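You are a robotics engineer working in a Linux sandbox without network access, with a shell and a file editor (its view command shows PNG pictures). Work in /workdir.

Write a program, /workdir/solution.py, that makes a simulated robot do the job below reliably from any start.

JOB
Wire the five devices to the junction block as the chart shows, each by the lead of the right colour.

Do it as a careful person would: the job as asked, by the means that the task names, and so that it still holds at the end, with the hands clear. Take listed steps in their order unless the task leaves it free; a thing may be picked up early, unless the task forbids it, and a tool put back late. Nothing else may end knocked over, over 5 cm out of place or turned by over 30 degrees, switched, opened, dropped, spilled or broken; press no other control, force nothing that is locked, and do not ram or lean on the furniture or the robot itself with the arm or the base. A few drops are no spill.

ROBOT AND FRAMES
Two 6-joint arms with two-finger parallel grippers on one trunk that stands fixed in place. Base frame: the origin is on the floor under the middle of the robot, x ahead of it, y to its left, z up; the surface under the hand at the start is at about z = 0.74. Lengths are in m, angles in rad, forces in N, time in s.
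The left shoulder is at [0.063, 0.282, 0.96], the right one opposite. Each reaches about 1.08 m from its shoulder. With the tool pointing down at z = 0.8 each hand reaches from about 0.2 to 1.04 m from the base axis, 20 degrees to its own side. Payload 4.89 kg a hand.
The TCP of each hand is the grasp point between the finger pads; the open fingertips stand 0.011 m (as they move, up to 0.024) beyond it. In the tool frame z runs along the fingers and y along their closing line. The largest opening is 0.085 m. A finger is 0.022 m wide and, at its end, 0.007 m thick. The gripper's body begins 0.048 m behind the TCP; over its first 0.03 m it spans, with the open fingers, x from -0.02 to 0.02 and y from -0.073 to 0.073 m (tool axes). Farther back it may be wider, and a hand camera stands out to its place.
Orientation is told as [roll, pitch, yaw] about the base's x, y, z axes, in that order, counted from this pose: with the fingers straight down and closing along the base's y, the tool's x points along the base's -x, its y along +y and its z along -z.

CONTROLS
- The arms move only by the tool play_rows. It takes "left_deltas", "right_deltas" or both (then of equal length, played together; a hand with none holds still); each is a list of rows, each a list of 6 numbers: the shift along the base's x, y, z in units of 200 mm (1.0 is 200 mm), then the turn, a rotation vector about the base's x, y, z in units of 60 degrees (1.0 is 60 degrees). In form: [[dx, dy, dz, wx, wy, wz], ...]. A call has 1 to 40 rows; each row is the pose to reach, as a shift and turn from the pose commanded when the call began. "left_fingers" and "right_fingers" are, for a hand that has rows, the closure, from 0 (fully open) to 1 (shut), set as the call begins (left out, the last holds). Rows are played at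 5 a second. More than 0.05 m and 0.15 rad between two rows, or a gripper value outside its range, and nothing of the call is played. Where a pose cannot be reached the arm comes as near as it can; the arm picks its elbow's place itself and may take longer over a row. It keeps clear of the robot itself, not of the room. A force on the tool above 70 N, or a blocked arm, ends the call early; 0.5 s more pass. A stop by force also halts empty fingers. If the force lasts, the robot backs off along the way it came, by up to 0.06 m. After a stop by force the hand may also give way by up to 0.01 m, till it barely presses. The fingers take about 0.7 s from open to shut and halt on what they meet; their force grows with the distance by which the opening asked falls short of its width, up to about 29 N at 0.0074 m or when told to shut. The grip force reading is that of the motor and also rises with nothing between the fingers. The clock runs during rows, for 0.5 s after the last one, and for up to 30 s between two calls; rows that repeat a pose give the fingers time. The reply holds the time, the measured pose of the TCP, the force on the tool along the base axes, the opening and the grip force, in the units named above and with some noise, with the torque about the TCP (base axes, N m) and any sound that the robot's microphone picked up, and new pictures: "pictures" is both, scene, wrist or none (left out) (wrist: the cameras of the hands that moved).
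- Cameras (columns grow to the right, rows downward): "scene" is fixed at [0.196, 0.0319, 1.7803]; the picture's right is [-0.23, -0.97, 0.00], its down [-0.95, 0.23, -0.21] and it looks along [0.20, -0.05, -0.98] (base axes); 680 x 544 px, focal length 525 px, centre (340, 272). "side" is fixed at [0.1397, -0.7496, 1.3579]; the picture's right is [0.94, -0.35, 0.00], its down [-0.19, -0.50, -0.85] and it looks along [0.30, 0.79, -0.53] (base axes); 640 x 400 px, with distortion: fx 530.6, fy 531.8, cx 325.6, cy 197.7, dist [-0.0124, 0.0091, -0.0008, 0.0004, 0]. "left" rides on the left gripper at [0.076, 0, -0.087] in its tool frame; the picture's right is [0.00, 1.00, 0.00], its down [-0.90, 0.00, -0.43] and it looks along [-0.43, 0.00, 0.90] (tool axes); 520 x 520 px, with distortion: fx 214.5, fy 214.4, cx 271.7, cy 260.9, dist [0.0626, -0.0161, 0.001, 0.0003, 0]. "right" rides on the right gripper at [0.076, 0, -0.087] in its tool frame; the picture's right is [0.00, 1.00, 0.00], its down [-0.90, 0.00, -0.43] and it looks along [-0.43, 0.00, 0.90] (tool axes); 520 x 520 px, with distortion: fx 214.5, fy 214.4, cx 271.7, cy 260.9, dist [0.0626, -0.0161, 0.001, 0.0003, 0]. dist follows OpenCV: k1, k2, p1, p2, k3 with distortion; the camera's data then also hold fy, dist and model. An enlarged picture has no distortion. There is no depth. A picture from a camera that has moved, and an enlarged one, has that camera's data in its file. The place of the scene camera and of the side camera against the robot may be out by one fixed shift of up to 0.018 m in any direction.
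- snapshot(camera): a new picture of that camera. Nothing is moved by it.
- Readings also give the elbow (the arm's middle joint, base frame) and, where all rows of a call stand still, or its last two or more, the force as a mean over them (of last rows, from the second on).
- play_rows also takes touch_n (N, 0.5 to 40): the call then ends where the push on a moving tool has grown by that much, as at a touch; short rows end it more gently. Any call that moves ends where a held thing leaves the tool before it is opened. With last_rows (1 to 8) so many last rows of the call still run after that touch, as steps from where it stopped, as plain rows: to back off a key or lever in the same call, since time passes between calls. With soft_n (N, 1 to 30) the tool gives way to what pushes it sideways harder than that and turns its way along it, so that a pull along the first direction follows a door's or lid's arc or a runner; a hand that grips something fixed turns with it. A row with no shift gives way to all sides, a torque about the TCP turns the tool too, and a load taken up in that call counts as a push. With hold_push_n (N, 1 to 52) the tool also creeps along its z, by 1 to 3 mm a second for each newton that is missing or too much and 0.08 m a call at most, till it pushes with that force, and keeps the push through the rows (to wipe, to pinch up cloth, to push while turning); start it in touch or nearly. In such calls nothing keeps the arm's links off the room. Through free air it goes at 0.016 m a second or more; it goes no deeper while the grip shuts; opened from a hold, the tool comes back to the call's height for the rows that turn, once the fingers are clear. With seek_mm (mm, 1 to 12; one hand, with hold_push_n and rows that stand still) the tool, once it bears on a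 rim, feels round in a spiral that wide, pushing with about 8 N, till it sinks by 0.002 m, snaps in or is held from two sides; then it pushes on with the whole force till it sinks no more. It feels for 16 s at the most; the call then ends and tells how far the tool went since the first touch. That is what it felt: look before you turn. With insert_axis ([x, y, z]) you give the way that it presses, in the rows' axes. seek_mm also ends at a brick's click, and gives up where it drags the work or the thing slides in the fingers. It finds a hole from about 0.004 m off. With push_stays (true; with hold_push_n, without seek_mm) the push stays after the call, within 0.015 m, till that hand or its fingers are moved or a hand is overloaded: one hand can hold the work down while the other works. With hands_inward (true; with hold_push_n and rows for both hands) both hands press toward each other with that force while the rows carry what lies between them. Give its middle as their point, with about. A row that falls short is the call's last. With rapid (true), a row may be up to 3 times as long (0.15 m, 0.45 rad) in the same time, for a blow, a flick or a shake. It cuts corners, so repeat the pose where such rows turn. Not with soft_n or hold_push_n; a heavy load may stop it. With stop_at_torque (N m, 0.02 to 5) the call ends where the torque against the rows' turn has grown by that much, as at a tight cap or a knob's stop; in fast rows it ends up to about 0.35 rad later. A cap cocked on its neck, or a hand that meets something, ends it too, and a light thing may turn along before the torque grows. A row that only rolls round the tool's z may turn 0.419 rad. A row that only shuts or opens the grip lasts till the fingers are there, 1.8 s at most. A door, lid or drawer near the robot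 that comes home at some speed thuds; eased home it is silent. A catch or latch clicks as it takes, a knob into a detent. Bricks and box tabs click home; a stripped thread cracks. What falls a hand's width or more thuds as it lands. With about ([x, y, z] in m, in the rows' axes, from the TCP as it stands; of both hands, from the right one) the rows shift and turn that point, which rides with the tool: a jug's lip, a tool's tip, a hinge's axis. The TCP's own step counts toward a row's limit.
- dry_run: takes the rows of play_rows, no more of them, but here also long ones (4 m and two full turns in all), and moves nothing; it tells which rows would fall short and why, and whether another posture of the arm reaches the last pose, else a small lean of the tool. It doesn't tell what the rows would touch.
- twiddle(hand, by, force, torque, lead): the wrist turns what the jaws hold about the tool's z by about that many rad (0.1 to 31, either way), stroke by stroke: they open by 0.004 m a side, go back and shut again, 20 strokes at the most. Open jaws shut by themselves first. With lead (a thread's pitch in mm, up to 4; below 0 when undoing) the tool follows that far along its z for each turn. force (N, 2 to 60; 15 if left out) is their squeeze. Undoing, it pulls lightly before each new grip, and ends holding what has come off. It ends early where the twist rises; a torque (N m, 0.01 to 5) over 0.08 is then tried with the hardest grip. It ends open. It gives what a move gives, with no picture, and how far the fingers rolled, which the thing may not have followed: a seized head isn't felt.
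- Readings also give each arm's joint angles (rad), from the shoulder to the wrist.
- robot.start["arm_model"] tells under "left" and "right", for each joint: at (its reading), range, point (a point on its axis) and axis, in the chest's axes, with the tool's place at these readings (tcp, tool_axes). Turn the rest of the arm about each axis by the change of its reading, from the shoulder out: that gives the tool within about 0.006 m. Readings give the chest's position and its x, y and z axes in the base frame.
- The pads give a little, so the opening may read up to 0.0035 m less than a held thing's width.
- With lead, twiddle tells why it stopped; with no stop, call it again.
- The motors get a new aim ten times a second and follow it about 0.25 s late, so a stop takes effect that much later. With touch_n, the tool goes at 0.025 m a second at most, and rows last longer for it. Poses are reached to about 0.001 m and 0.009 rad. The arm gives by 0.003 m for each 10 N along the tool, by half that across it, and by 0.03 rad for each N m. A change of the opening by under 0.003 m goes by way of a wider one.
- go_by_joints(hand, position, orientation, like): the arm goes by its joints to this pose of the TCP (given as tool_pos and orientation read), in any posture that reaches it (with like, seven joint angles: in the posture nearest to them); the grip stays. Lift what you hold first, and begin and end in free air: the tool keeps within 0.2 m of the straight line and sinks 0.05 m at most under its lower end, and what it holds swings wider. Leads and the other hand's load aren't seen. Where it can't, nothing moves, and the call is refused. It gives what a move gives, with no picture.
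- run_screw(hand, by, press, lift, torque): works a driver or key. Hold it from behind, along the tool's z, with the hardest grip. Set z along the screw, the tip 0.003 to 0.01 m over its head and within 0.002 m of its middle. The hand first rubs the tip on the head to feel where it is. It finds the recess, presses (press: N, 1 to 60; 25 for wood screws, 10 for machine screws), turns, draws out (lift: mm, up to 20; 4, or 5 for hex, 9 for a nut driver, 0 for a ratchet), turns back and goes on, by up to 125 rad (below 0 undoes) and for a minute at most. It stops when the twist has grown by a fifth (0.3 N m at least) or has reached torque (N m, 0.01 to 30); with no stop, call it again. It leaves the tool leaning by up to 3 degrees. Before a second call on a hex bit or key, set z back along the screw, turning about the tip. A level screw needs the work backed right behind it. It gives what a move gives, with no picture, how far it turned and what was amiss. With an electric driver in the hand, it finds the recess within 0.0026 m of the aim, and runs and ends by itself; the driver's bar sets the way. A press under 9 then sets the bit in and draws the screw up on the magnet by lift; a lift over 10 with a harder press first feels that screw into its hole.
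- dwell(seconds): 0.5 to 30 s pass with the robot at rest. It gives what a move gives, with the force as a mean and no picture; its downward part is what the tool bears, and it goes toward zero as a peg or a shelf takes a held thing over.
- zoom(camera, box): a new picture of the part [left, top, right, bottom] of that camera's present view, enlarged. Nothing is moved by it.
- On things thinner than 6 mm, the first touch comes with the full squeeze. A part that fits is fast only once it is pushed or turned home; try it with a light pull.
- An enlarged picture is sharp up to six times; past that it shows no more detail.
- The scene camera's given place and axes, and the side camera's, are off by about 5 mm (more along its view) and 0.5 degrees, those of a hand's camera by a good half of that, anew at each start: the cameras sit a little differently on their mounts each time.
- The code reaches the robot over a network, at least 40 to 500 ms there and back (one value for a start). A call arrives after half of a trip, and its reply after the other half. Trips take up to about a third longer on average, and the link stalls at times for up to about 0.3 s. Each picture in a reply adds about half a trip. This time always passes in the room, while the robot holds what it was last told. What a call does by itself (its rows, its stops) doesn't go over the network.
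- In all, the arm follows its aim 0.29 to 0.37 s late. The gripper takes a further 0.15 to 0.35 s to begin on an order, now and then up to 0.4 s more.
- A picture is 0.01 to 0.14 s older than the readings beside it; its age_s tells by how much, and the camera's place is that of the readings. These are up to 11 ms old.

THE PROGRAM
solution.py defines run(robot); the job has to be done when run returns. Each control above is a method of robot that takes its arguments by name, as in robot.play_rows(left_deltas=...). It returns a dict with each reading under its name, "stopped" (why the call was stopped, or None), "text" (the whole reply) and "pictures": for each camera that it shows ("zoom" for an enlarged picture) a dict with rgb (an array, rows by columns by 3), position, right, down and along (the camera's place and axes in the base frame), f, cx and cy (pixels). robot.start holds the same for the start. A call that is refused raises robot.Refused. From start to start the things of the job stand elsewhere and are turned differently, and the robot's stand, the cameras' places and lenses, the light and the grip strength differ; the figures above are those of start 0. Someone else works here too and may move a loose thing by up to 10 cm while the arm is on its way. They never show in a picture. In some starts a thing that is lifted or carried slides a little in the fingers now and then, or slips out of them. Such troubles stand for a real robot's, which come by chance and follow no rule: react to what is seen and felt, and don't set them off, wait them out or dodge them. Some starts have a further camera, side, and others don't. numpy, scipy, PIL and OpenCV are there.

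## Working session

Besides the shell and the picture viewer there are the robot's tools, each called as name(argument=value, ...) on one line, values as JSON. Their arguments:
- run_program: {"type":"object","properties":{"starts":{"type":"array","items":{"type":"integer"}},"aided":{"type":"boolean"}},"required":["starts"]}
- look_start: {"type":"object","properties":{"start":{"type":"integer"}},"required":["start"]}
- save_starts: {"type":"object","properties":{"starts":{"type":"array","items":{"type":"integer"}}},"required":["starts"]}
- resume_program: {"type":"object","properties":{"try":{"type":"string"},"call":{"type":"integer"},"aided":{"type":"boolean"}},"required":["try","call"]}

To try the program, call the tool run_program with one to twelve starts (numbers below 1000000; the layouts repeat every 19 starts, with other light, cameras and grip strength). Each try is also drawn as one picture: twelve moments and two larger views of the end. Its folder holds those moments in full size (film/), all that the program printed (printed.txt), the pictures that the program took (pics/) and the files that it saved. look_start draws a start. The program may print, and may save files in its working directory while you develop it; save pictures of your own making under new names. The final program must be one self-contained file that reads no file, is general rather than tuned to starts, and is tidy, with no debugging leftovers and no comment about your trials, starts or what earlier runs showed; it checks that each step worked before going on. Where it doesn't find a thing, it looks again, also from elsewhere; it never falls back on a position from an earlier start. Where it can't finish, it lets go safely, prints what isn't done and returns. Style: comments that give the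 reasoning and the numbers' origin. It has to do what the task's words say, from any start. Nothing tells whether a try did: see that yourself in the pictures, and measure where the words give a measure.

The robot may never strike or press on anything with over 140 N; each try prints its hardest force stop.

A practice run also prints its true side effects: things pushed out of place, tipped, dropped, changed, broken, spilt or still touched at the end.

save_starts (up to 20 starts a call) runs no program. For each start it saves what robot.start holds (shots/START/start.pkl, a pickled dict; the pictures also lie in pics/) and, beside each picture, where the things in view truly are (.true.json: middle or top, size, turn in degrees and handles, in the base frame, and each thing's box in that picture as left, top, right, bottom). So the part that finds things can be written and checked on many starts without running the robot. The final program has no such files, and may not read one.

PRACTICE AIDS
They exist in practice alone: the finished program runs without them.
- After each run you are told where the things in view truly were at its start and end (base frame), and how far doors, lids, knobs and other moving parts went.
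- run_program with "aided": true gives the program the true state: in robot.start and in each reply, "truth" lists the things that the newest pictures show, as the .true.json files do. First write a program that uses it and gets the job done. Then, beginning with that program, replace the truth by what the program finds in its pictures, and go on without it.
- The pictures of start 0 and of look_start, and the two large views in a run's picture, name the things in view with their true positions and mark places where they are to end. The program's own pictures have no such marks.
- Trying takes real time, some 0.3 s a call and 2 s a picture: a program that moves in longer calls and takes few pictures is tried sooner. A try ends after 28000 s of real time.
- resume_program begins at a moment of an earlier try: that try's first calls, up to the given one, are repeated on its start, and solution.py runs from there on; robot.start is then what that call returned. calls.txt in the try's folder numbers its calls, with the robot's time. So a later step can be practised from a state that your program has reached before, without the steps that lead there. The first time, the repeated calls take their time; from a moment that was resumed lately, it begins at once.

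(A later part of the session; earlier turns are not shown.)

View /workdir/v/a.png

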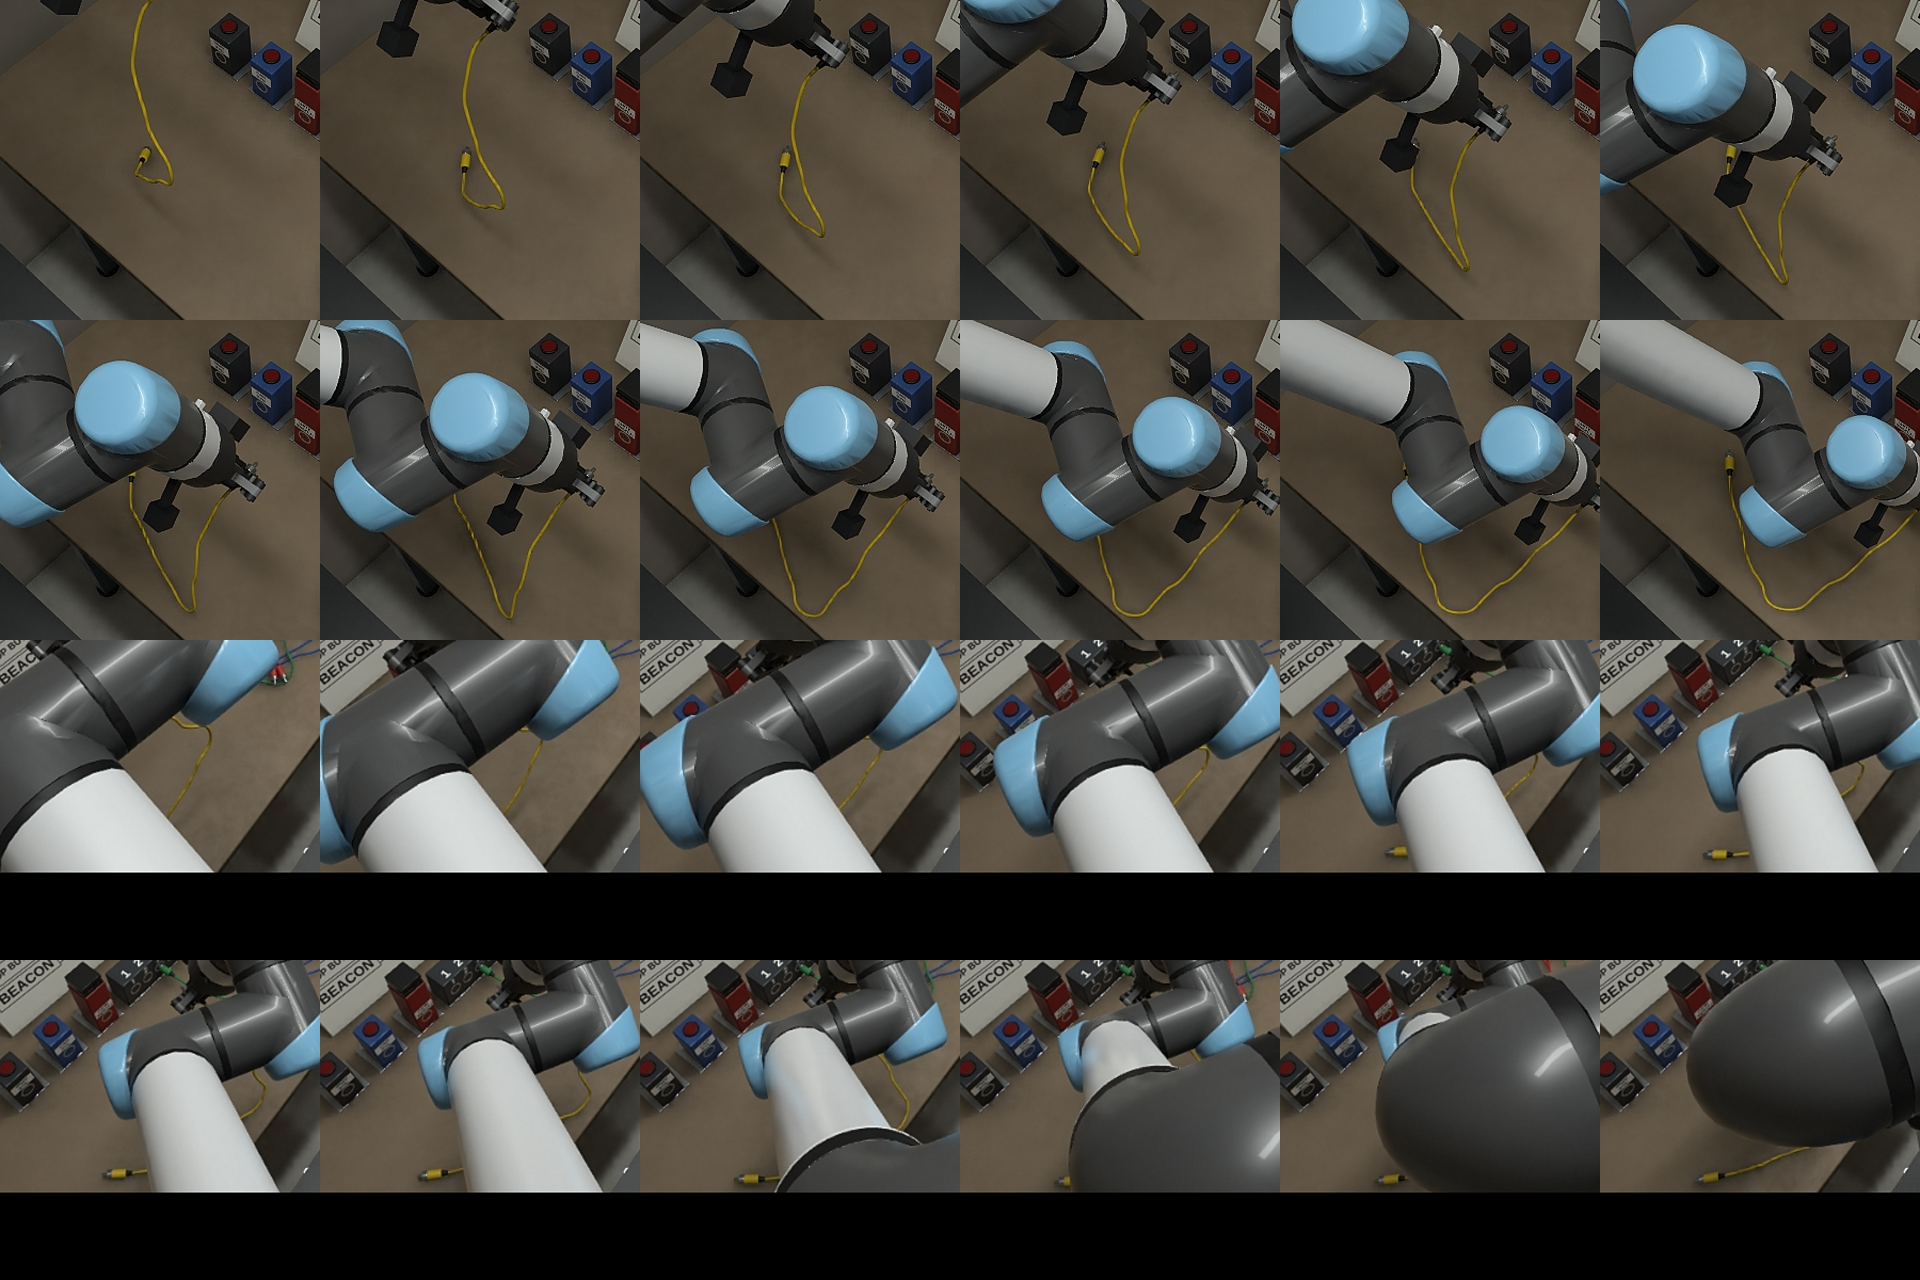

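```bash
cd /workdir; ls; ls dev; ls runs | tail -30; cmp solution.py dev/final_v6.py && echo same; wc -l dev/src/*.py
```

```text
dev
pics
runs
shots
solution.py
start0
v
base.py
build.sh
debug.py
e1.py
e2.py
exp_reach.py
final.py
final_v6.py
first.py
geo.py
hand.pkl
lint.py
mkexp.py
mont.py
nn.sh
ov.py
ovu.py
rl.py
scenes.py
sheet.py
sol.py
src
src_v1
src_v2
src_v3
src_v4
src_v5
src_v6
t_ba.py
t_ba2.py
t_chart.py
t_chart2.py
t_chart3.py
t_chart4.py
t_chart5.py
t_col.py
t_dis.py
t_end.py
t_end2.py
t_first.py
t_half.py
t_half2.py
t_hand.py
t_hand2.py
t_hand3.py
t_hand4.py
t_hand5.py
t_lab.py
t_lay.py
t_log.py
t_off.py
t_plan.py
t_reach.py
t_risk.py
t_row.py
t_shifts.py
t_short.py
t_side.py
t_stops.py
t_tab.py
t_tr.py
t_tru.py
x.py
019_start68
020_start76
020_start77
020_start78
020_start79
020_start80
020_start81
020_start82
020_start83
020_start84
020_start85
020_start86
020_start87
021_start88
021_start89
021_start90
021_start91
021_start92
021_start93
021_start94
021_start95
021_start96
021_start97
021_start98
021_start99
022_start88
022_start95
023_start88
024_start88
025_start88
same
   99 dev/src/10_head.py
  182 dev/src/20_row.py
  220 dev/src/30_table.py
  114 dev/src/32_chart.py
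   72 dev/src/35_close.py
  161 dev/src/40_arm.py
  181 dev/src/45_grips.py
  472 dev/src/50_job.py
 1501 total
```

```bash
cd /workdir/dev; cat src/10_head.py src/45_grips.py
```

```text
"""Wire five devices to a junction block, each by the lead that the chart names.

All is found with the two hand cameras. They first survey the row of sockets, which also tells how
each camera sits on its mount, and read the chart. Then every round begins with a new look at the
table and does one step: it puts a plug in, or lays a lead's end where its plug can be taken. So a
lead that was moved or has slipped is simply found again. A plug counts as in once its latch has
clicked and a picture shows it home, and all ten are looked at once more at the end.
"""
import cv2
import numpy as np
from scipy import ndimage
from scipy.optimize import least_squares, minimize
from scipy.spatial.transform import Rotation

HANDS = ("left", "right")
UP = np.array([0.0, 0.0, 1.0])
TABLE_Z = 0.74          # the task's figure; refined from the sockets' height

# A plug along its axis, from the middle of its coloured barrel (measured in enlarged pictures).
BOOT_END, BARREL_END, COLLAR_END, PIN_END = -0.021, 0.011, 0.019, 0.029
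BARREL_R, CABLE_R, CABLE_LENGTH = 0.007, 0.00225, 0.5

# The sockets, measured the same way: a hole in a flat silver ring on an upright face.
SOCKET_HEIGHT = 0.04
HOLE_R, RING_INNER_R, RING_OUTER_R = 0.003, 0.0098, 0.0126
PORTS, PORT_PITCH = 8, 0.033


def unit(v):
    return np.asarray(v, float) / np.linalg.norm(v)


def heading(yaw):
    return np.array([np.cos(yaw), np.sin(yaw), 0.0])


def wrap(angle):
    return (angle + np.pi) % (2 * np.pi) - np.pi


def grid(origin, across, down, width, height, res):
    """Points of a plane, one for each pixel of a picture of it."""
    u, v = np.meshgrid(np.arange(width) * res, np.arange(height) * res)
    return origin + u[..., None] * np.asarray(across) + v[..., None] * np.asarray(down)


def peaks(response, spacing, least):
    """Rows and columns of the local maxima above a level, the highest first."""
    top = (response == ndimage.maximum_filter(response, spacing)) & (response > least)
    found = np.argwhere(top)
    return found[np.argsort(-response[top])]


# ------------------------------------------------------------------ pictures

class Picture:
    """An enlarged picture (so without distortion) and its camera.

    mount holds the camera's errors: shift and turn in its own axes, and share of the focal length.
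    """

    def __init__(self, data, mount=np.zeros(7)):
        self.data = data
        self.rgb = np.asarray(data["rgb"], np.float32)
        self.centre = np.array([data["cx"], data["cy"]])
        self.place(mount)

    def place(self, mount):
        axes = np.array([self.data[key] for key in ("right", "down", "along")], float).T
        self.position = np.asarray(self.data["position"]) + axes @ mount[:3]
        self.axes = axes @ Rotation.from_rotvec(mount[3:6]).as_matrix()
        self.f = self.data["f"] * (1 + mount[6])

    def project(self, points):
        seen = (np.asarray(points) - self.position) @ self.axes
        depth = np.maximum(seen[..., 2:], 1e-3)
        return self.f * seen[..., :2] / depth + self.centre

    def holds(self, points, margin=0):
        pixels = self.project(points)
        size = np.array(self.rgb.shape[1::-1]) - 1
        return ((pixels >= margin) & (pixels <= size - margin)).all(-1)

    def sample(self, points, image=None):
        """The picture's values at an array (rows, columns, 3) of points."""
        pixels = self.project(points).astype(np.float32)
        return cv2.remap(self.rgb if image is None else image, pixels[..., 0], pixels[..., 1],
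                         cv2.INTER_LINEAR, borderMode=cv2.BORDER_REPLICATE)

    def onto_level(self, points, z):
        """Where these points appear on the level z."""
        rays = np.asarray(points) - self.position
        return self.position + rays * (z - self.position[2]) / rays[..., 2:]


def gradient(image, sigma):
    smooth = cv2.GaussianBlur(image, (0, 0), sigma)
    return cv2.Sobel(smooth, -1, 1, 0, scale=1 / 8), cv2.Sobel(smooth, -1, 0, 1, scale=1 / 8)



# ------------------------------------------------------------------ where to take hold

HEEL = np.array([0.011, 0.0, 0.024])    # the fingertips' edge that is lowest when the hand leans back
FINGER = 0.007                          # a fingertip's thickness
# The openings that are read with a barrel and with a cable between the pads, which give a little.
ON_PLUG, ON_CABLE = (0.012, 0.0155), (0.0012, 0.007)
# With less lean the gripper's body meets the tall devices; with more, the pads hold too little.
LEAN = 0.42
# The middle of a held plug's barrel in the tool's axes: 7 mm ahead of the heel, 6.3 mm above it.
HELD = HEEL + np.array([0.007, 0.0, 0.0063]) @ Pose(np.zeros(3), 0, LEAN).axes


class Grip:
    """A place for the open fingers on the table, on either side of something round.

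    Each finger keeps the widest gap that leaves it clear of other leads. crowding tells how much
    of them is still under or between the fingers: 0 is nothing, 1 is all over.
    """

    def __init__(self, view, clutter, point, yaw, lean, radius):
        axis, side = heading(yaw), np.cross(UP, heading(yaw))
        point = np.array([point[0], point[1], view.row.table + CABLE_R])
        gaps, self.crowding = [], 0.0
        for sign in (1, -1):
            aside = radius + np.arange(0.002, 0.0145, 0.001)
            under = view.at(clutter, point + np.linspace(-0.011, 0.011, 12)[:, None, None] * axis
                            + sign * aside[:, None] * side).mean(0)
            costs = {gap: np.sort(under[aside < radius + gap + FINGER + 0.0015])[-3:].mean()
                     for gap in (0.0055, 0.0035, 0.002)}
            gaps.append(min(costs, key=lambda gap: costs[gap] - 10 * gap))
            self.crowding = max(self.crowding, costs[gaps[-1]])
        self.opening = 2 * radius + sum(gaps)
        heel = point - 0.007 * np.sign(lean) * axis + (gaps[0] - gaps[1]) / 2 * side
        heel[2] = view.row.table + 0.0007
        self.pose = placed(HEEL * [np.sign(lean), 1, 1], heel, yaw, lean)
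        self.room = view.row.clearance(self.pose.points(hand_outline(self.opening)))


def plug_grip(view, plug, most_crowding):
    """The grip on a plug's barrel; None if the row or another lead is in the way."""
    grip = Grip(view, view.clutter(plug.colour, plug), plug.centre, plug.yaw, LEAN, BARREL_R)
    covered = view.covered(plug.colour, plug.points(patch(np.arange(-0.018, 0.01, 0.001), (0,), BARREL_R)))
    note(f"   {plug.colour} plug", plug.centre, round(plug.yaw, 2), "score", round(plug.score, 2), "room", round(grip.room, 3), "crowding", round(grip.crowding, 2), "covered", covered.sum())
    return grip if grip.room > 0.004 and grip.crowding < most_crowding and covered.sum() < 3 else None


def cable_grip(view, clutter, point, yaw, turn, lean):
    """A pinch of a cable that runs along yaw, with the hand turned by turn against it."""
    return Grip(view, clutter, point, wrap(yaw + turn), lean, CABLE_R + 0.014 * abs(np.sin(turn)))


class FreeEnd:
    """The end of a lead that has to be laid elsewhere before its plug can be taken.

    points run along its cable from the plug on, yaws are their headings toward it, and beyond is
    the cable's length up to it.
    """

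    def __init__(self, view, plug):
        self.view, self.row, self.colour, self.plug = view, view.row, plug.colour, plug
        self.anchors = [self.row.seat(k) + BOOT_END * self.row.inward for k in self.row.holding(plug.colour)]
        self.points, yaws = view.trace(plug)
        self.yaws = yaws + np.pi
        self.beyond = 0.005 * np.arange(len(yaws))
        self.clutter = view.clutter(plug.colour, plug, self.points[:30])
        self.spots, self.spot_costs = view.spots(self.clutter)

    def course(self):
        """The lead up to its bend at least. What is out of sight of that half runs straight on."""
        unseen = max(CABLE_LENGTH / 2 - self.beyond[-1], 0)
        return np.vstack([self.plug.centre, self.points, self.points[-1] - unseen * heading(self.yaws[-1])])

    def retreat(self, i):
        """How far the lead must be drawn back to get the end beyond point i from under others."""
        along = np.arange(BOOT_END, BARREL_END, 0.001)
        points = np.vstack([self.plug.points(patch(along, (0,), BARREL_R)), self.points[:i]])
        from_tip = PIN_END - np.append(along, BOOT_END - self.beyond[:i])
        covered = from_tip[self.view.covered(self.colour, points)]
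        return covered.max() + 0.005 if len(covered) and covered.max() < 0.08 else 0.0

    def landings(self, i):
        """Ways to lay the plug down when point i is held: (cost, swing, the point's top, its end).

        The cable is stiff and the table slippery, so what is beyond the pinch keeps its shape.
        """
        row, plug, pinch = self.row, self.plug, self.points[i]
        length = np.linalg.norm((plug.centre - pinch)[:2])
        costs = self.spot_costs + 0.6 * np.abs(np.linalg.norm(self.spots - plug.centre, axis=1) - 0.06)
        # The lead's other plug follows lengthwise like a trailer, so only a sideways step parts them.
        for other in self.view.plugs_of(self.colour):
            if other is not plug:
                apart = other.local(self.spots)[:, 1] * np.sign(other.local(plug.centre)[1])
                costs = costs + 8 * np.clip(0.045 - apart, 0, 0.05)
        options = []
        for swing in np.arange(-2.0, 2.1, 0.25):
            rotation = Rotation.from_euler("z", swing)
            toward = rotation.apply(plug.centre - pinch) * [1, 1, 0]
            ends = self.spots - toward
            # Lifted by about its length the end hangs free; it is laid out as the hand comes down.
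            tops = ends + max(1 - 0.07 / length, 0) * toward + 0.8 * length * UP
            cost = costs + 0.06 * abs(swing) + 0.3 * max(abs(wrap(plug.yaw + swing - row.yaw)) - 1.5, 0)
            cost = cost + 10 * (cramped(self.spots, plug.yaw + swing, LEAN) + cramped(ends, 0, 0.05))
            for anchor in self.anchors:                 # 6 cm of slack are left toward the socket
                span = np.maximum(np.linalg.norm(ends - anchor, axis=1), np.linalg.norm(tops - anchor, axis=1))
                cost = cost + 20 * np.maximum(span - (CABLE_LENGTH - self.beyond[i] - 0.06), 0)
            rest = [pinch] if self.anchors else self.course()   # a loose lead stays on the table
            depths = row.local(ends)[:, :1] + rotation.apply(np.subtract(rest, pinch)) @ row.inward
            cost = cost + 2 * (np.maximum(row.edge + 0.04 - depths.min(1), 0) + np.maximum(depths.max(1) + 0.06, 0))
            options += [(cost[n], swing, tops[n], ends[n]) for n in np.argsort(cost)[:3]]
        return sorted(options, key=lambda option: option[0])

    def shifts(self):
        """All the ways to pinch the cable and lay the end on a clear spot."""
        for i in range(5, min(len(self.points) - 3, 60), 3):
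            if (self.row.local(self.points[i])[0] < self.row.edge + 0.02
                    or self.anchors and self.beyond[i] > CABLE_LENGTH - 0.12):
                continue
            landings = self.landings(i)
            for turn in (0, 0.6, -0.6, np.pi, np.pi + 0.6, np.pi - 0.6):
                shift = Shift(self, i, turn, landings)
                if shift.way:
                    yield shift


class Shift:
    """A pinch of a free end's cable, and the way on which the hand then lays it down."""

    def __init__(self, end, i, turn, landings):
        self.colour, self.point, self.yaw, self.turn = end.colour, end.points[i], end.yaws[i], turn
        # A nearly upright hand pinches best, but near a shoulder it has to lean away from that.
        lean = -0.3 * np.sign(np.cos(self.yaw + turn)) if cramped(self.point, self.yaw + turn, 0.12) else 0.12
        self.grip = grip = cable_grip(end.view, end.clutter, self.point, self.yaw, turn, lean)
        self.way, pose = None, grip.pose
        if grip.room < 0.006:
            return
        back = end.retreat(i)
        # The nearer the pinch is to the plug, the surer the outcome; but it must hold no other lead.
        self.cost = (1.5 * end.beyond[i] + grip.crowding + back + 0.1 * abs(np.sin(turn)) + 0.02 * abs(pose.yaw)
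                     + 0.5 * abs(lean) + 10 * cramped(self.point, pose.yaw, lean))
        for cost, swing, top, landing in landings:
            # The pads have turned a cable that they met askew; that turn is taken back.
            yaw = pose.yaw + swing - wrap(2 * turn) / 2
            drawn = pose.shifted(0.004 * UP - back * heading(self.yaw))
            way = [drawn, drawn.shifted(0.016 * UP)]
            way += [placed(pose.local(self.point), point, yaw, pose.lean) for point in (top, landing + 0.006 * UP)]
            if all(end.row.clearance(step.points(hand_outline(0.01))) > 0.005
                   for step in steps([pose] + way, 0.05, 0.3)):
                self.way, self.cost = way, self.cost + cost
                self.info = [round(float(x), 3) for x in (i, turn, lean, back, grip.crowding, cost, swing)]  # note(
                return


def laying_ways(view, colour, start, k, other):
    """Ways from the pose start that lift a lead by its plug, and lay it out before socket k.

    Merely dragged along, the second plug would end up anywhere, even over the edge. So the lead is
    lifted till it hangs free, and forward, or one that lies across it would catch behind the hand.
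    The lower plug touches down on a clear spot toward the other socket. Then the hand sinks as
    fast as it moves on, which leaves the lead in an open V. Later ways ask for less reach.
    """
    row = view.row
    anchor = row.point(BOOT_END - COLLAR_END, row.local(row.sockets[k])[1], CABLE_R)
    side = np.sign((row.sockets[other] - anchor) @ row.left)
    spots, costs = view.spots(view.others(colour))
    aside = side * (spots - anchor) @ row.left
    costs = costs + np.abs(aside - 0.29) + 10 * cramped(spots, 1.3 * side, LEAN)
    raised = start.shifted(0.06 * UP - max(row.local(start.position)[0] + 0.1, 0) * row.inward)
    for forward, widest in ((0.2, 0.37), (0.2, 0.27), (0.1, 0.37), (0.0, 0.22)):
        depth, along, _ = row.local(start.position + forward * heading(start.yaw))
        depth, along = np.clip(depth, row.edge + 0.1, -0.12), np.clip(along, -0.35, 0.35)
        spot = spots[np.argmin(np.where((aside > 0.17) & (aside < widest), costs, np.inf))]
        half = (spot - anchor) / 2
        bend = anchor + half + side * np.cross(UP, unit(half)) * np.sqrt(max(CABLE_LENGTH ** 2 / 4 - half @ half, 0))
        # The cable hangs 7 cm behind the plug that is held, and 0.5 m up the other just touches.
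        top, touch, half_down = (placed(HELD, point + 0.07 * row.inward + height * UP, row.yaw, LEAN)
                                 for point, height in ((spot, 0.56), (spot, 0.49), (bend, 0.25)))
        note("   lay out", forward, spot, bend)
        yield ([raised, Pose(row.point(depth, along, 0.27), start.yaw, LEAN),
                Pose(row.point(-0.13, along, 0.58), row.yaw, LEAN), top], [touch, half_down])
```

```bash
cd /workdir/dev; cat src/50_job.py
```

```text
# ------------------------------------------------------------------ the job

class Stuck(Exception):
    """The job can't go on."""


class Job:
    """The two arms, and all that is known of the row and of the work done so far."""

    def __init__(self, robot):
        self.sounds = set()
        self.arms = [Arm(robot, hand, self.sounds) for hand in HANDS]
        self.arm = self.arms[1]
        self.row = None
        self.faces = {}                         # pictures of the row's front: the hand that took each
        self.wiring = {}                        # colour: the numbers of its two sockets
        self.seats = {}                         # socket's number: the arm that saw its plug home, and where
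        self.proud = set()                      # sockets whose plugs stood out at the last look
        self.failures = dict.fromkeys(TINTS, 0)     # rounds since a plug of that colour went in
        self.lead = None                        # the colour that is being wired
        self.chance = np.random.default_rng(0)

    # ---- moving about

    def park(self):
        rest = Pose((0.33, 0.5 * self.arm.side, 1.12))
        if np.linalg.norm(self.arm.pose.position - rest.position) > 0.02:
            self.go(rest, OPEN, rest=0)

    def use(self, arm):
        """Only one arm at a time is over the table."""
        if arm is not self.arm:
            self.park()
        self.arm = arm

    def way_to(self, target, opening):
        """The lowest way to a pose on which the hand keeps clear of the row."""
        start, outline = self.arm.pose, hand_outline(opening)
        least = 0.8 * min(0.03, *(self.row.clearance(pose.points(outline)) for pose in (start, target)))
        for z in self.row.table + np.array([0.0, 0.12, 0.16, 0.21, 0.33]):
            way = [start.raised_to(z), target.raised_to(z), target]
            if all(self.row.clearance(pose.points(outline)) > least for pose in steps([start] + way, 0.02, 0.15)):
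                break
        return way

    def go(self, target, opening=None, rest=2):
        """Move the empty hand to a pose. The fingers move meanwhile, where there is room for that."""
        arm, row = self.arm, self.row
        if not row:
            return arm.move([target], opening, rest=rest)
        widest = max(arm.width, opening or 0)
        if opening and row.clearance(arm.pose.points(hand_outline(widest))) < 0.005:
            arm.move([arm.pose.raised_to(row.table + 0.2)], rest=0)
        if opening and row.clearance(target.points(hand_outline(widest))) < 0.025:
            arm.grip(opening)
            widest = opening
        return arm.move(self.way_to(target, widest), opening, rest=rest)

    def carry(self, way, widths):
        """Take what is held along a way; False if its lead has caught on something or it is lost.

        A latch lets go at 9 N, so the hand stops at 4. A jolt that is over at once doesn't count.
        """
        arm = self.arm
        poses = steps([arm.pose] + way, 0.02, 0.13)
        for _ in range(4):
            if arm.move(poses, touch_n=4):
                return arm.holds(widths)
            note("   jolt", arm.pose.values[:4], arm.force, arm.width)
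            if np.linalg.norm(arm.force) > 3 or not arm.holds(widths):
                break
            poses = poses[np.argmin([np.linalg.norm(pose.values - arm.pose.values) for pose in poses]):]
        return False

    def choose_arm(self, way):
        """Use an arm that reaches all these poses; False if neither does.

        A wrist turns 2 rad toward its own side at the most; else the nearer arm is the better.
        """
        yaw = way[0].yaw
        side = -yaw if abs(yaw) > 1.75 else np.mean([pose.position[1] for pose in way]) + 0.1 * self.arm.side
        for arm in sorted(self.arms, key=lambda arm: -side * arm.side):
            self.use(arm)
            if arm.reaches(way):
                return True
        return False

    # ---- looking

    def find_block(self):
        for arm, x, y in zip(self.arms * 2, (0.42, 0.42, 0.48, 0.36), (0, 0, 0.1, -0.1)):
            self.use(arm)
            self.go(Pose((x, y, 1.0), 0, 0.75), OPEN)
            ports = find_ports([arm.zoom(left, 50, 280) for left in (0, 240)])
            if ports is not None:
                return ports
        raise Stuck("the junction block is not to be seen")

    def survey(self):
        """Find the sockets, and with their help the errors of the two hand cameras."""
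        ports = self.find_block()
        centre, left = ports.mean(0), unit((ports[0] - ports[-1]) * [1, 1, 0])
        yaw = np.arctan2(-left[0], left[1])
        for outer, turn in ((0.29, 0.52), (0.35, 0.3), (0.22, 0.65)):
            for arm in self.arms:
                self.use(arm)
                for along, way, lean in ((0.04, 1, 0.45), (0.0, -1, 0.85), (outer, 1, 0.85), (outer, -1, 0.45)):
                    target = centre + arm.side * along * left
                    self.go(viewpoint(target, 0.26, 0.3 + lean, yaw + arm.side * way * turn, lean))
                    self.faces[arm.look(target, 270)] = arm.hand
            ports = fit_sockets(self.faces, ports)[1]
            devices = find_device_sockets(self.faces, ports)
            first = int(((devices - centre) @ left > 0).sum())
            mounts, sockets, miss = fit_sockets(self.faces, np.insert(devices, first, ports, 0))
            note("row", *sockets[[0, 4, -1]], round(miss, 5))
            if len(devices) == len(TINTS) and miss < 0.0005:    # a good fit misses by 0.2 mm
                for arm in self.arms:
                    arm.mount = mounts[arm.hand]
                self.row = Row(sockets, first)
                return
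        raise Stuck("the five devices' sockets are not to be made out")

    def read_chart(self):
        """Look at the chart over the block, from other places too till each row is read beyond doubt."""
        row = self.row
        for arm, along in zip(self.arms[::-1] * 3, (0, 0, -0.06, 0.06, -0.12, 0.12)):
            self.use(arm)
            self.go(placed(CAMERA, row.point(-0.14, along, 0.36), row.yaw - 2 * along, 0.85), OPEN)
            wide = arm.zoom(50, 20, 420)
            for picture in (arm.look(chart_middle(wide, 0.36), 300), wide):
                tables = chart_likenesses(picture, row, self.faces)
                note("chart", tables and [(table.argmax(1), np.diff(np.sort(table))[:, -1].min().round(2)) for table in tables])
                # The right match leads the next by 0.2 or more, and no two rows name the same thing.
                if tables and all(np.diff(np.sort(table))[:, -1].min() > 0.12
                                  and len(set(table.argmax(1))) == len(table) for table in tables):
                    for lead, device, port in zip(*(table.argmax(1) for table in tables)):
                        self.wiring[list(TINTS)[lead]] = sorted((row.devices[device], row.ports[port]))
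                    return
        raise Stuck("the chart is not to be read")

    def overview(self, along=0.0):
        if along:
            self.use(self.arms[along < 0])
        self.go(Pose(self.row.point(-0.17, along, 0.34), self.row.yaw, 0.1), OPEN)
        middle = self.row.point(-0.2, along, 0)
        return TableView([self.arm.zoom(left, 15, 280) for left in (0, 240)], self.row,
                         middle - [0.24, 0.55, 0], middle + [0.24, 0.55, 0], 0.001)

    def close_view(self, point, yaw):
        """A look from straight above, where the height of a thing does not shift its place."""
        most = 0.6 if point[0] < 0.36 else np.pi        # near the robot the hand must be beyond its camera
        self.go(viewpoint(point, 0.29, 0.0, np.clip(yaw, -most, most), 0.0), OPEN)
        return TableView([self.arm.look(point, 130)], self.row, point - 0.09, point + 0.09, 0.0005)

    def inspect(self, k):
        """How far the plug in socket k stands out; None if the socket is empty."""
        seat = self.row.seat(k)
        for turn in (0, 0.3, -0.3):             # a cable may be in the way
            self.go(viewpoint(seat, 0.26, 0.6, self.row.yaw + turn, 0.25))
            out = seated_plug(self.arm.look(seat, 87), seat, self.row.yaw)
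            if out is not None:
                return out
        return None

    # ---- handling

    def take(self, pose, opening, widths, squeeze=0.0):
        """Lower the fingers to this pose and shut them; True if they hold something that wide."""
        arm = self.arm
        pose = Pose(pose.position, arm.pose.yaw + wrap(pose.yaw - arm.pose.yaw), pose.lean)
        if not (self.go(pose.shifted(0.05 * UP), opening, rest=1) and arm.move([pose.shifted(0.022 * UP)])):
            return False
        arm.move([pose], step=0.002, rest=2, touch_n=4)
        high = arm.pose.position[2] - pose.position[2]
        if high < 0.005:                    # a cable under a fingertip keeps it 3 mm up
            arm.grip(squeeze)
        note("   take high", round(high, 4), "width", arm.width)
        if high < 0.005 and arm.holds(widths):
            return True
        self.let_go(opening)
        return False

    def let_go(self, opening=0.022):
        self.arm.relax()
        self.arm.grip(opening)
        self.arm.move([self.arm.pose.shifted(-0.06 * self.arm.pose.axes[:, 2])], step=0.02, rest=0)

    def socket_for(self, plug, view):
        """The left end of a U goes to the left socket, so that the cable gets no twist."""
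        free = [k for k in self.wiring[plug.colour] if k not in self.row.filled]
        yaws = view.trace(plug)[1]
        curl = yaws[0] - yaws[-1]
        if abs(curl) < 1:                   # the bend is out of sight
            curl = sum(plug.local(other.centre)[1] for other in view.plugs_of(plug.colour))
        return free[-1] if curl > 0 else free[0]

    def before(self, k, held=HELD):
        """The pose in which a held plug is looked at before it goes into socket k."""
        return placed(held, self.row.seat(k) - 0.06 * self.row.inward + 0.03 * UP, self.row.yaw, LEAN)

    def plan(self, start, k, layings):
        """The first of these layings that an arm reaches between start and socket k; or None."""
        ready = placed(HELD, self.row.seat(k), self.row.yaw, LEAN)
        return next((laying for laying in layings if self.choose_arm(
            [start.shifted(0.15 * UP), start] + sum(laying, []) + [self.before(k), ready])), None)

    def connect(self, plug, view):
        """Take a plug and put it in. False if it lies so that it can't be taken."""
        row, colour = self.row, plug.colour
        # A cable next to the plug is mostly just pushed aside; that is risked once shifts have failed.
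        crowding = min(0.35 + 0.2 * (self.failures[colour] - 1), 0.85)
        k, grip = self.socket_for(plug, view), plug_grip(view, plug, crowding + 0.15)
        if not grip:
            return False
        spread = max(np.linalg.norm(other.centre - plug.centre) for other in view.plugs_of(colour))
        if row.holding(colour) or (spread > 0.15 and np.linalg.norm(plug.centre - row.seat(k)) < 0.17):
            laying = self.plan(grip.pose, k, [()])      # the lead is laid out already
        else:
            laying = self.plan(grip.pose, k, laying_ways(view, colour, grip.pose, k, sum(self.wiring[colour]) - k))
        if laying is None:
            note("   out of reach")
            return False
        close = self.close_view(plug.centre, plug.yaw)
        near = [other for other in close.plugs_of(colour)
                if np.linalg.norm(other.centre - plug.centre) < 0.012 and other.axis @ plug.axis > 0.8]
        if not near:                        # someone has moved it, or it is not to be made out there
            note("   gone")
            return self.failures[colour] % 2 == 1
        grip = plug_grip(close, near[0], crowding)
        if not grip:
            return False
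        if not self.take(grip.pose, grip.opening, ON_PLUG):
            return self.failures[colour] % 2 == 1
        if self.deliver(colour, k, self.arm.pose.local(near[0].centre) * [1, 0, 1], laying, view):
            self.failures[colour] = 0
        return True

    def lay_anew(self, colour, view):
        """If a lead's second plug is not to be had, the first is drawn and the lead laid out again."""
        row, (k,) = self.row, self.row.holding(colour)
        home = placed(HELD, row.seat(k), row.yaw, LEAN)
        drawn = home.shifted(-0.025 * row.inward)
        laying = self.plan(home, k, laying_ways(view, colour, drawn, k, sum(self.wiring[colour]) - k))
        note("   anew", k, bool(laying))
        if laying and self.take(home, 0.022, ON_PLUG):
            if self.arm.move([drawn], step=0.002, touch_n=18):
                del row.filled[k]
                self.sounds.discard("pop")
                self.deliver(colour, k, HELD, laying, view)
            else:
                self.let_go()

    def deliver(self, colour, k, held, laying, view):
        """Bring the held plug to socket k and put it in. If that fails, it is laid down."""
        arm, before = self.arm, self.before(k, held)
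        if laying:
            there = self.carry(laying[0], ON_PLUG) and arm.move(laying[1] + [before], step=0.015, rest=2)
        else:
            there = (self.carry([arm.pose.shifted(0.06 * UP)], ON_PLUG)
                     and self.carry(self.way_to(before, arm.width), ON_PLUG))
        if not (there and arm.holds(ON_PLUG) and self.insert(k, held)):
            self.lay_down(colour, view)
            return False
        self.let_go()
        self.row.filled[k] = colour
        self.seats[k] = arm, self.inspect(k)
        if self.seats[k][1] is None:
            del self.row.filled[k]
        return k in self.row.filled

    def insert(self, k, held):
        """See how the plug sits in the fingers, and push it into socket k till it clicks."""
        arm, row = self.arm, self.row
        expected = arm.pose.points(held)
        centre, pitch, score = held_plug(arm.look(expected, 90), expected, arm.pose.yaw)
        note("   to", k, "held", 1000 * (centre - expected), round(pitch, 3), round(score, 2))
        if score < 0.45 or not -0.45 < pitch < 0.3:
            return False
        # The picture is good to 1 mm and 0.02 rad, like the grasp: only a clear difference counts.
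        if abs(pitch) < 0.05 and np.linalg.norm(centre - expected) < 0.003:
            centre, pitch = expected, 0.0
        pin = centre + COLLAR_END * (np.cos(pitch) * heading(arm.pose.yaw) + np.sin(pitch) * UP)
        # The hand leans so as to level the plug. A socket forgives 0.1 rad, should room be short.
        homes = (placed(arm.pose.local(pin) * [1, 0, 1], row.sockets[k], row.yaw, LEAN - pitch + left)
                 for left in (0.0, 0.05, 0.1))
        home = next((home for home in homes if row.clearance(home.points(hand_outline(arm.width))) > 0.001), None)
        if not home:
            note("   no room")
            return False
        note("   lean", round(home.lean, 2))
        ready = home.shifted(-0.018 * row.inward)
        arm.move([ready], step=0.02, rest=2)
        self.sounds.discard("snap")
        self.push(home, 15)
        if "snap" not in self.sounds and (home.position - arm.pose.position) @ row.inward < 0.006:
            self.push(home, 20)
        if "snap" not in self.sounds and arm.holds(ON_PLUG):    # the pin is on the rim: feel for the hole
            arm.stay(5, hold_push_n=17, seek_mm=4, insert_axis=row.inward.tolist())
            note("   sought", arm.width, arm.force, arm.pose.position - home.position, self.sounds)
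            arm.relax()
        if "snap" not in self.sounds:
            arm.move([arm.pose.shifted(-0.025 * row.inward)], step=0.003)
            return False
        return True

    def push(self, home, force):
        """The latch takes at 12 N at the most, and at about 25 N the plug slides in the pads."""
        if self.arm.holds(ON_PLUG):
            self.arm.move([home.shifted(0.01 * self.row.inward)], step=0.001, rest=2, touch_n=force)
        note("   pushed", self.arm.width, self.arm.force, self.arm.pose.position - home.position, self.sounds)

    def lay_down(self, colour, view):
        """Put a plug that is badly held or has caught on a clear spot nearby, to be taken anew."""
        arm = self.arm
        if arm.width > ON_CABLE[0]:
            spots, costs = view.spots(view.clutter(colour))
            spot = spots[np.argmin(costs + 3 * np.linalg.norm((spots - arm.pose.position)[:, :2], axis=1))]
            pose = placed(HELD, spot + 0.008 * UP, arm.pose.yaw, LEAN)
            note("   lay down", spot)
            self.carry(self.way_to(pose.shifted(0.04 * UP), arm.width) + [pose], (ON_CABLE[0], ON_PLUG[1]))
            self.let_go()

    def shift(self, ends):
        """Pinch the cable of one of these ends, and lay that end on a clear spot; False if none will do."""
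        # What has not helped is not done over and over: chance plays a growing part in the choice.
        noise = 0.06 * (self.failures[self.lead] - 1)
        shifts = sorted((shift for end in ends for shift in end.shifts()),
                        key=lambda shift: shift.cost + noise * self.chance.random())
        for _ in range(15):
            if not shifts:
                break
            best = shifts[0]
            if self.choose_arm([best.grip.pose.shifted(0.15 * UP), best.grip.pose] + best.way):
                self.carry_out(best)
                return True
            shifts = [shift for shift in shifts
                      if shift.turn != best.turn or np.linalg.norm(shift.point - best.point) > 0.04]
        note("   no pinch")
        return False

    def carry_out(self, shift):
        arm, point = self.arm, shift.point
        note("   shift", shift.info, round(shift.cost, 2), shift.grip.pose.values[:4], "->", shift.way[-1].values[:4], "top", round(shift.way[2].position[2], 3))
        for _ in range(2):                  # a cable that arches up is not where it seemed from aside
            view = self.close_view(point, shift.grip.pose.yaw)
            found = view.on_cable(shift.colour, point, shift.yaw)
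            if not found:
                note("   no cable there")
                return
            point, off = found[0], np.linalg.norm(found[0] - point)
            if off < 0.012:
                break
        course = point + np.outer([-0.02, 0.02], heading(found[1]))
        grip = cable_grip(view, view.clutter(shift.colour, None, course), point, shift.yaw, shift.turn,
                          shift.grip.pose.lean)
        note("   close", round(grip.room, 3), round(grip.crowding, 2), point - shift.point)
        if grip.room > 0.002 and self.take(grip.pose, grip.opening, ON_CABLE, 0.001):
            low, high = (pose.shifted(grip.pose.position - shift.grip.pose.position) for pose in shift.way[:2])
            if not self.carry([low, high] + shift.way[2:], ON_CABLE):
                arm.move([arm.pose.shifted(min(low.position[2] - arm.pose.position[2], 0) * UP)], touch_n=4)
            self.let_go(0.018)

    # ---- the work, step by step

    def check_row(self):
        """Look at every plug that was put in, and press home those that have been drawn out a bit."""
        row = self.row
        self.sounds.discard("pop")
        for k in sorted(row.filled, key=lambda k: (self.seats[k][0] is not self.arm, k)):
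            arm, seat = self.seats[k]
            seat = min(seat, 0.0003)                        # it may not have been quite home at the first look
            self.use(arm)
            home = placed(HELD, row.seat(k), row.yaw, LEAN)
            self.proud.add(k)
            for presses_left in (3, 2, 1, 0):
                out = self.inspect(k)
                note("   check", k, out, seat)
                if out is None:
                    del row.filled[k]
                if out is None or out - seat < 0.0007:      # two looks at a plug differ by 0.5 mm at most
                    self.proud.discard(k)
                    break
                if presses_left and self.take(home.shifted(-out * row.inward), 0.022, ON_PLUG):
                    self.push(home, 17)
                    self.let_go()
                    seat = min(out, seat + 0.001)           # if the press doesn't move it, it was home

    def unwired(self):
        return [colour for colour in self.wiring if len(self.row.holding(colour)) < 2]

    def urgency(self, colour, view):
        """Leads are wired from the row outward, since each one comes to lie on those farther out.

        One that is begun is finished first, unless another may slide off the table or it won't go.
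        """
        row, plugs = self.row, view.plugs_of(colour)
        urgency = max((row.local(plug.centre)[0] for plug in plugs), default=row.edge + 0.03)
        if row.holding(colour):
            urgency += 1
        elif plugs:
            outermost = min(row.local(FreeEnd(view, plug).course())[:, 0].min() for plug in plugs)
            note("     outermost", colour, round(outermost - row.edge, 3))
            if outermost < row.edge + 0.015:
                urgency = 2 - outermost
        return urgency + 0.5 * (colour == self.lead) - 3 * (self.failures[colour] // 9)

    def work_on(self, colour, view):
        """One step with this lead: put a plug in, or else lay it so that it can be taken."""
        row = self.row
        if not view.plugs_of(colour):
            sides = (self.overview(along) for along in (0.3 * self.arm.side, -0.3 * self.arm.side))
            view = next((side for side in sides if side.plugs_of(colour)), view)
        plugs = sorted(view.plugs_of(colour),
                       key=lambda plug: np.linalg.norm(plug.centre - row.seat(self.socket_for(plug, view))))
        if row.holding(colour) and self.failures[colour] % 5 == 0:
            plugs = []                      # four rounds have not helped
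        if not (any(self.connect(plug, view) for plug in plugs)
                or self.shift([FreeEnd(view, plug) for plug in plugs])) and row.holding(colour):
            self.lay_anew(colour, view)

    def wire(self):
        """Ten rounds would do if every plug lay free; the rest are for shifting leads and for slips."""
        self.row.edge = self.overview().near_edge()
        note("edge", self.row.edge)
        for _ in range(50):
            view = self.overview()
            self.lead = max(self.unwired(), key=lambda colour: self.urgency(colour, view))
            self.failures[self.lead] += 1
            note("ROUND", _, self.lead, self.failures[self.lead], "clock", self.arm.robot.clock)
            self.work_on(self.lead, view)
            if "pop" in self.sounds or not self.unwired():
                self.check_row()
            if not self.unwired():
                return
        self.check_row()

    def withdraw(self):
        """Set down whatever is still in the hand, and take the arm away."""
        arm = self.arm
        if self.row and arm.holds((ON_CABLE[0], ON_PLUG[1])):
            depth, along, _ = self.row.local(arm.pose.position)
            arm.relax()
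            arm.move([Pose(self.row.point(min(depth, -0.08), along, 0.03), arm.pose.yaw, arm.pose.lean)],
                     step=0.005, touch_n=4)
            self.let_go()
        self.park()

    def undone(self):
        if not self.wiring:
            return ["no lead is wired"]
        row = self.row
        return ([f"the {colour} lead has {len(row.holding(colour))} of its 2 plugs in" for colour in self.unwired()]
                + [f"a {row.filled[k]} plug may not be quite home" for k in self.proud if k in row.filled])


def run(robot):
    job = Job(robot)
    try:
        job.survey()
        job.read_chart()
        job.wire()
    except Exception as trouble:            # whatever it is, the hand must still let go and leave
        print(f"Stopped ({type(trouble).__name__}): {trouble}")
    try:
        job.withdraw()
    except robot.Refused as trouble:
        print("The arm could not be taken away:", trouble)
    undone = job.undone()
    print("Not done: " + "; ".join(undone) if undone else "All five devices are wired as the chart shows.")
```

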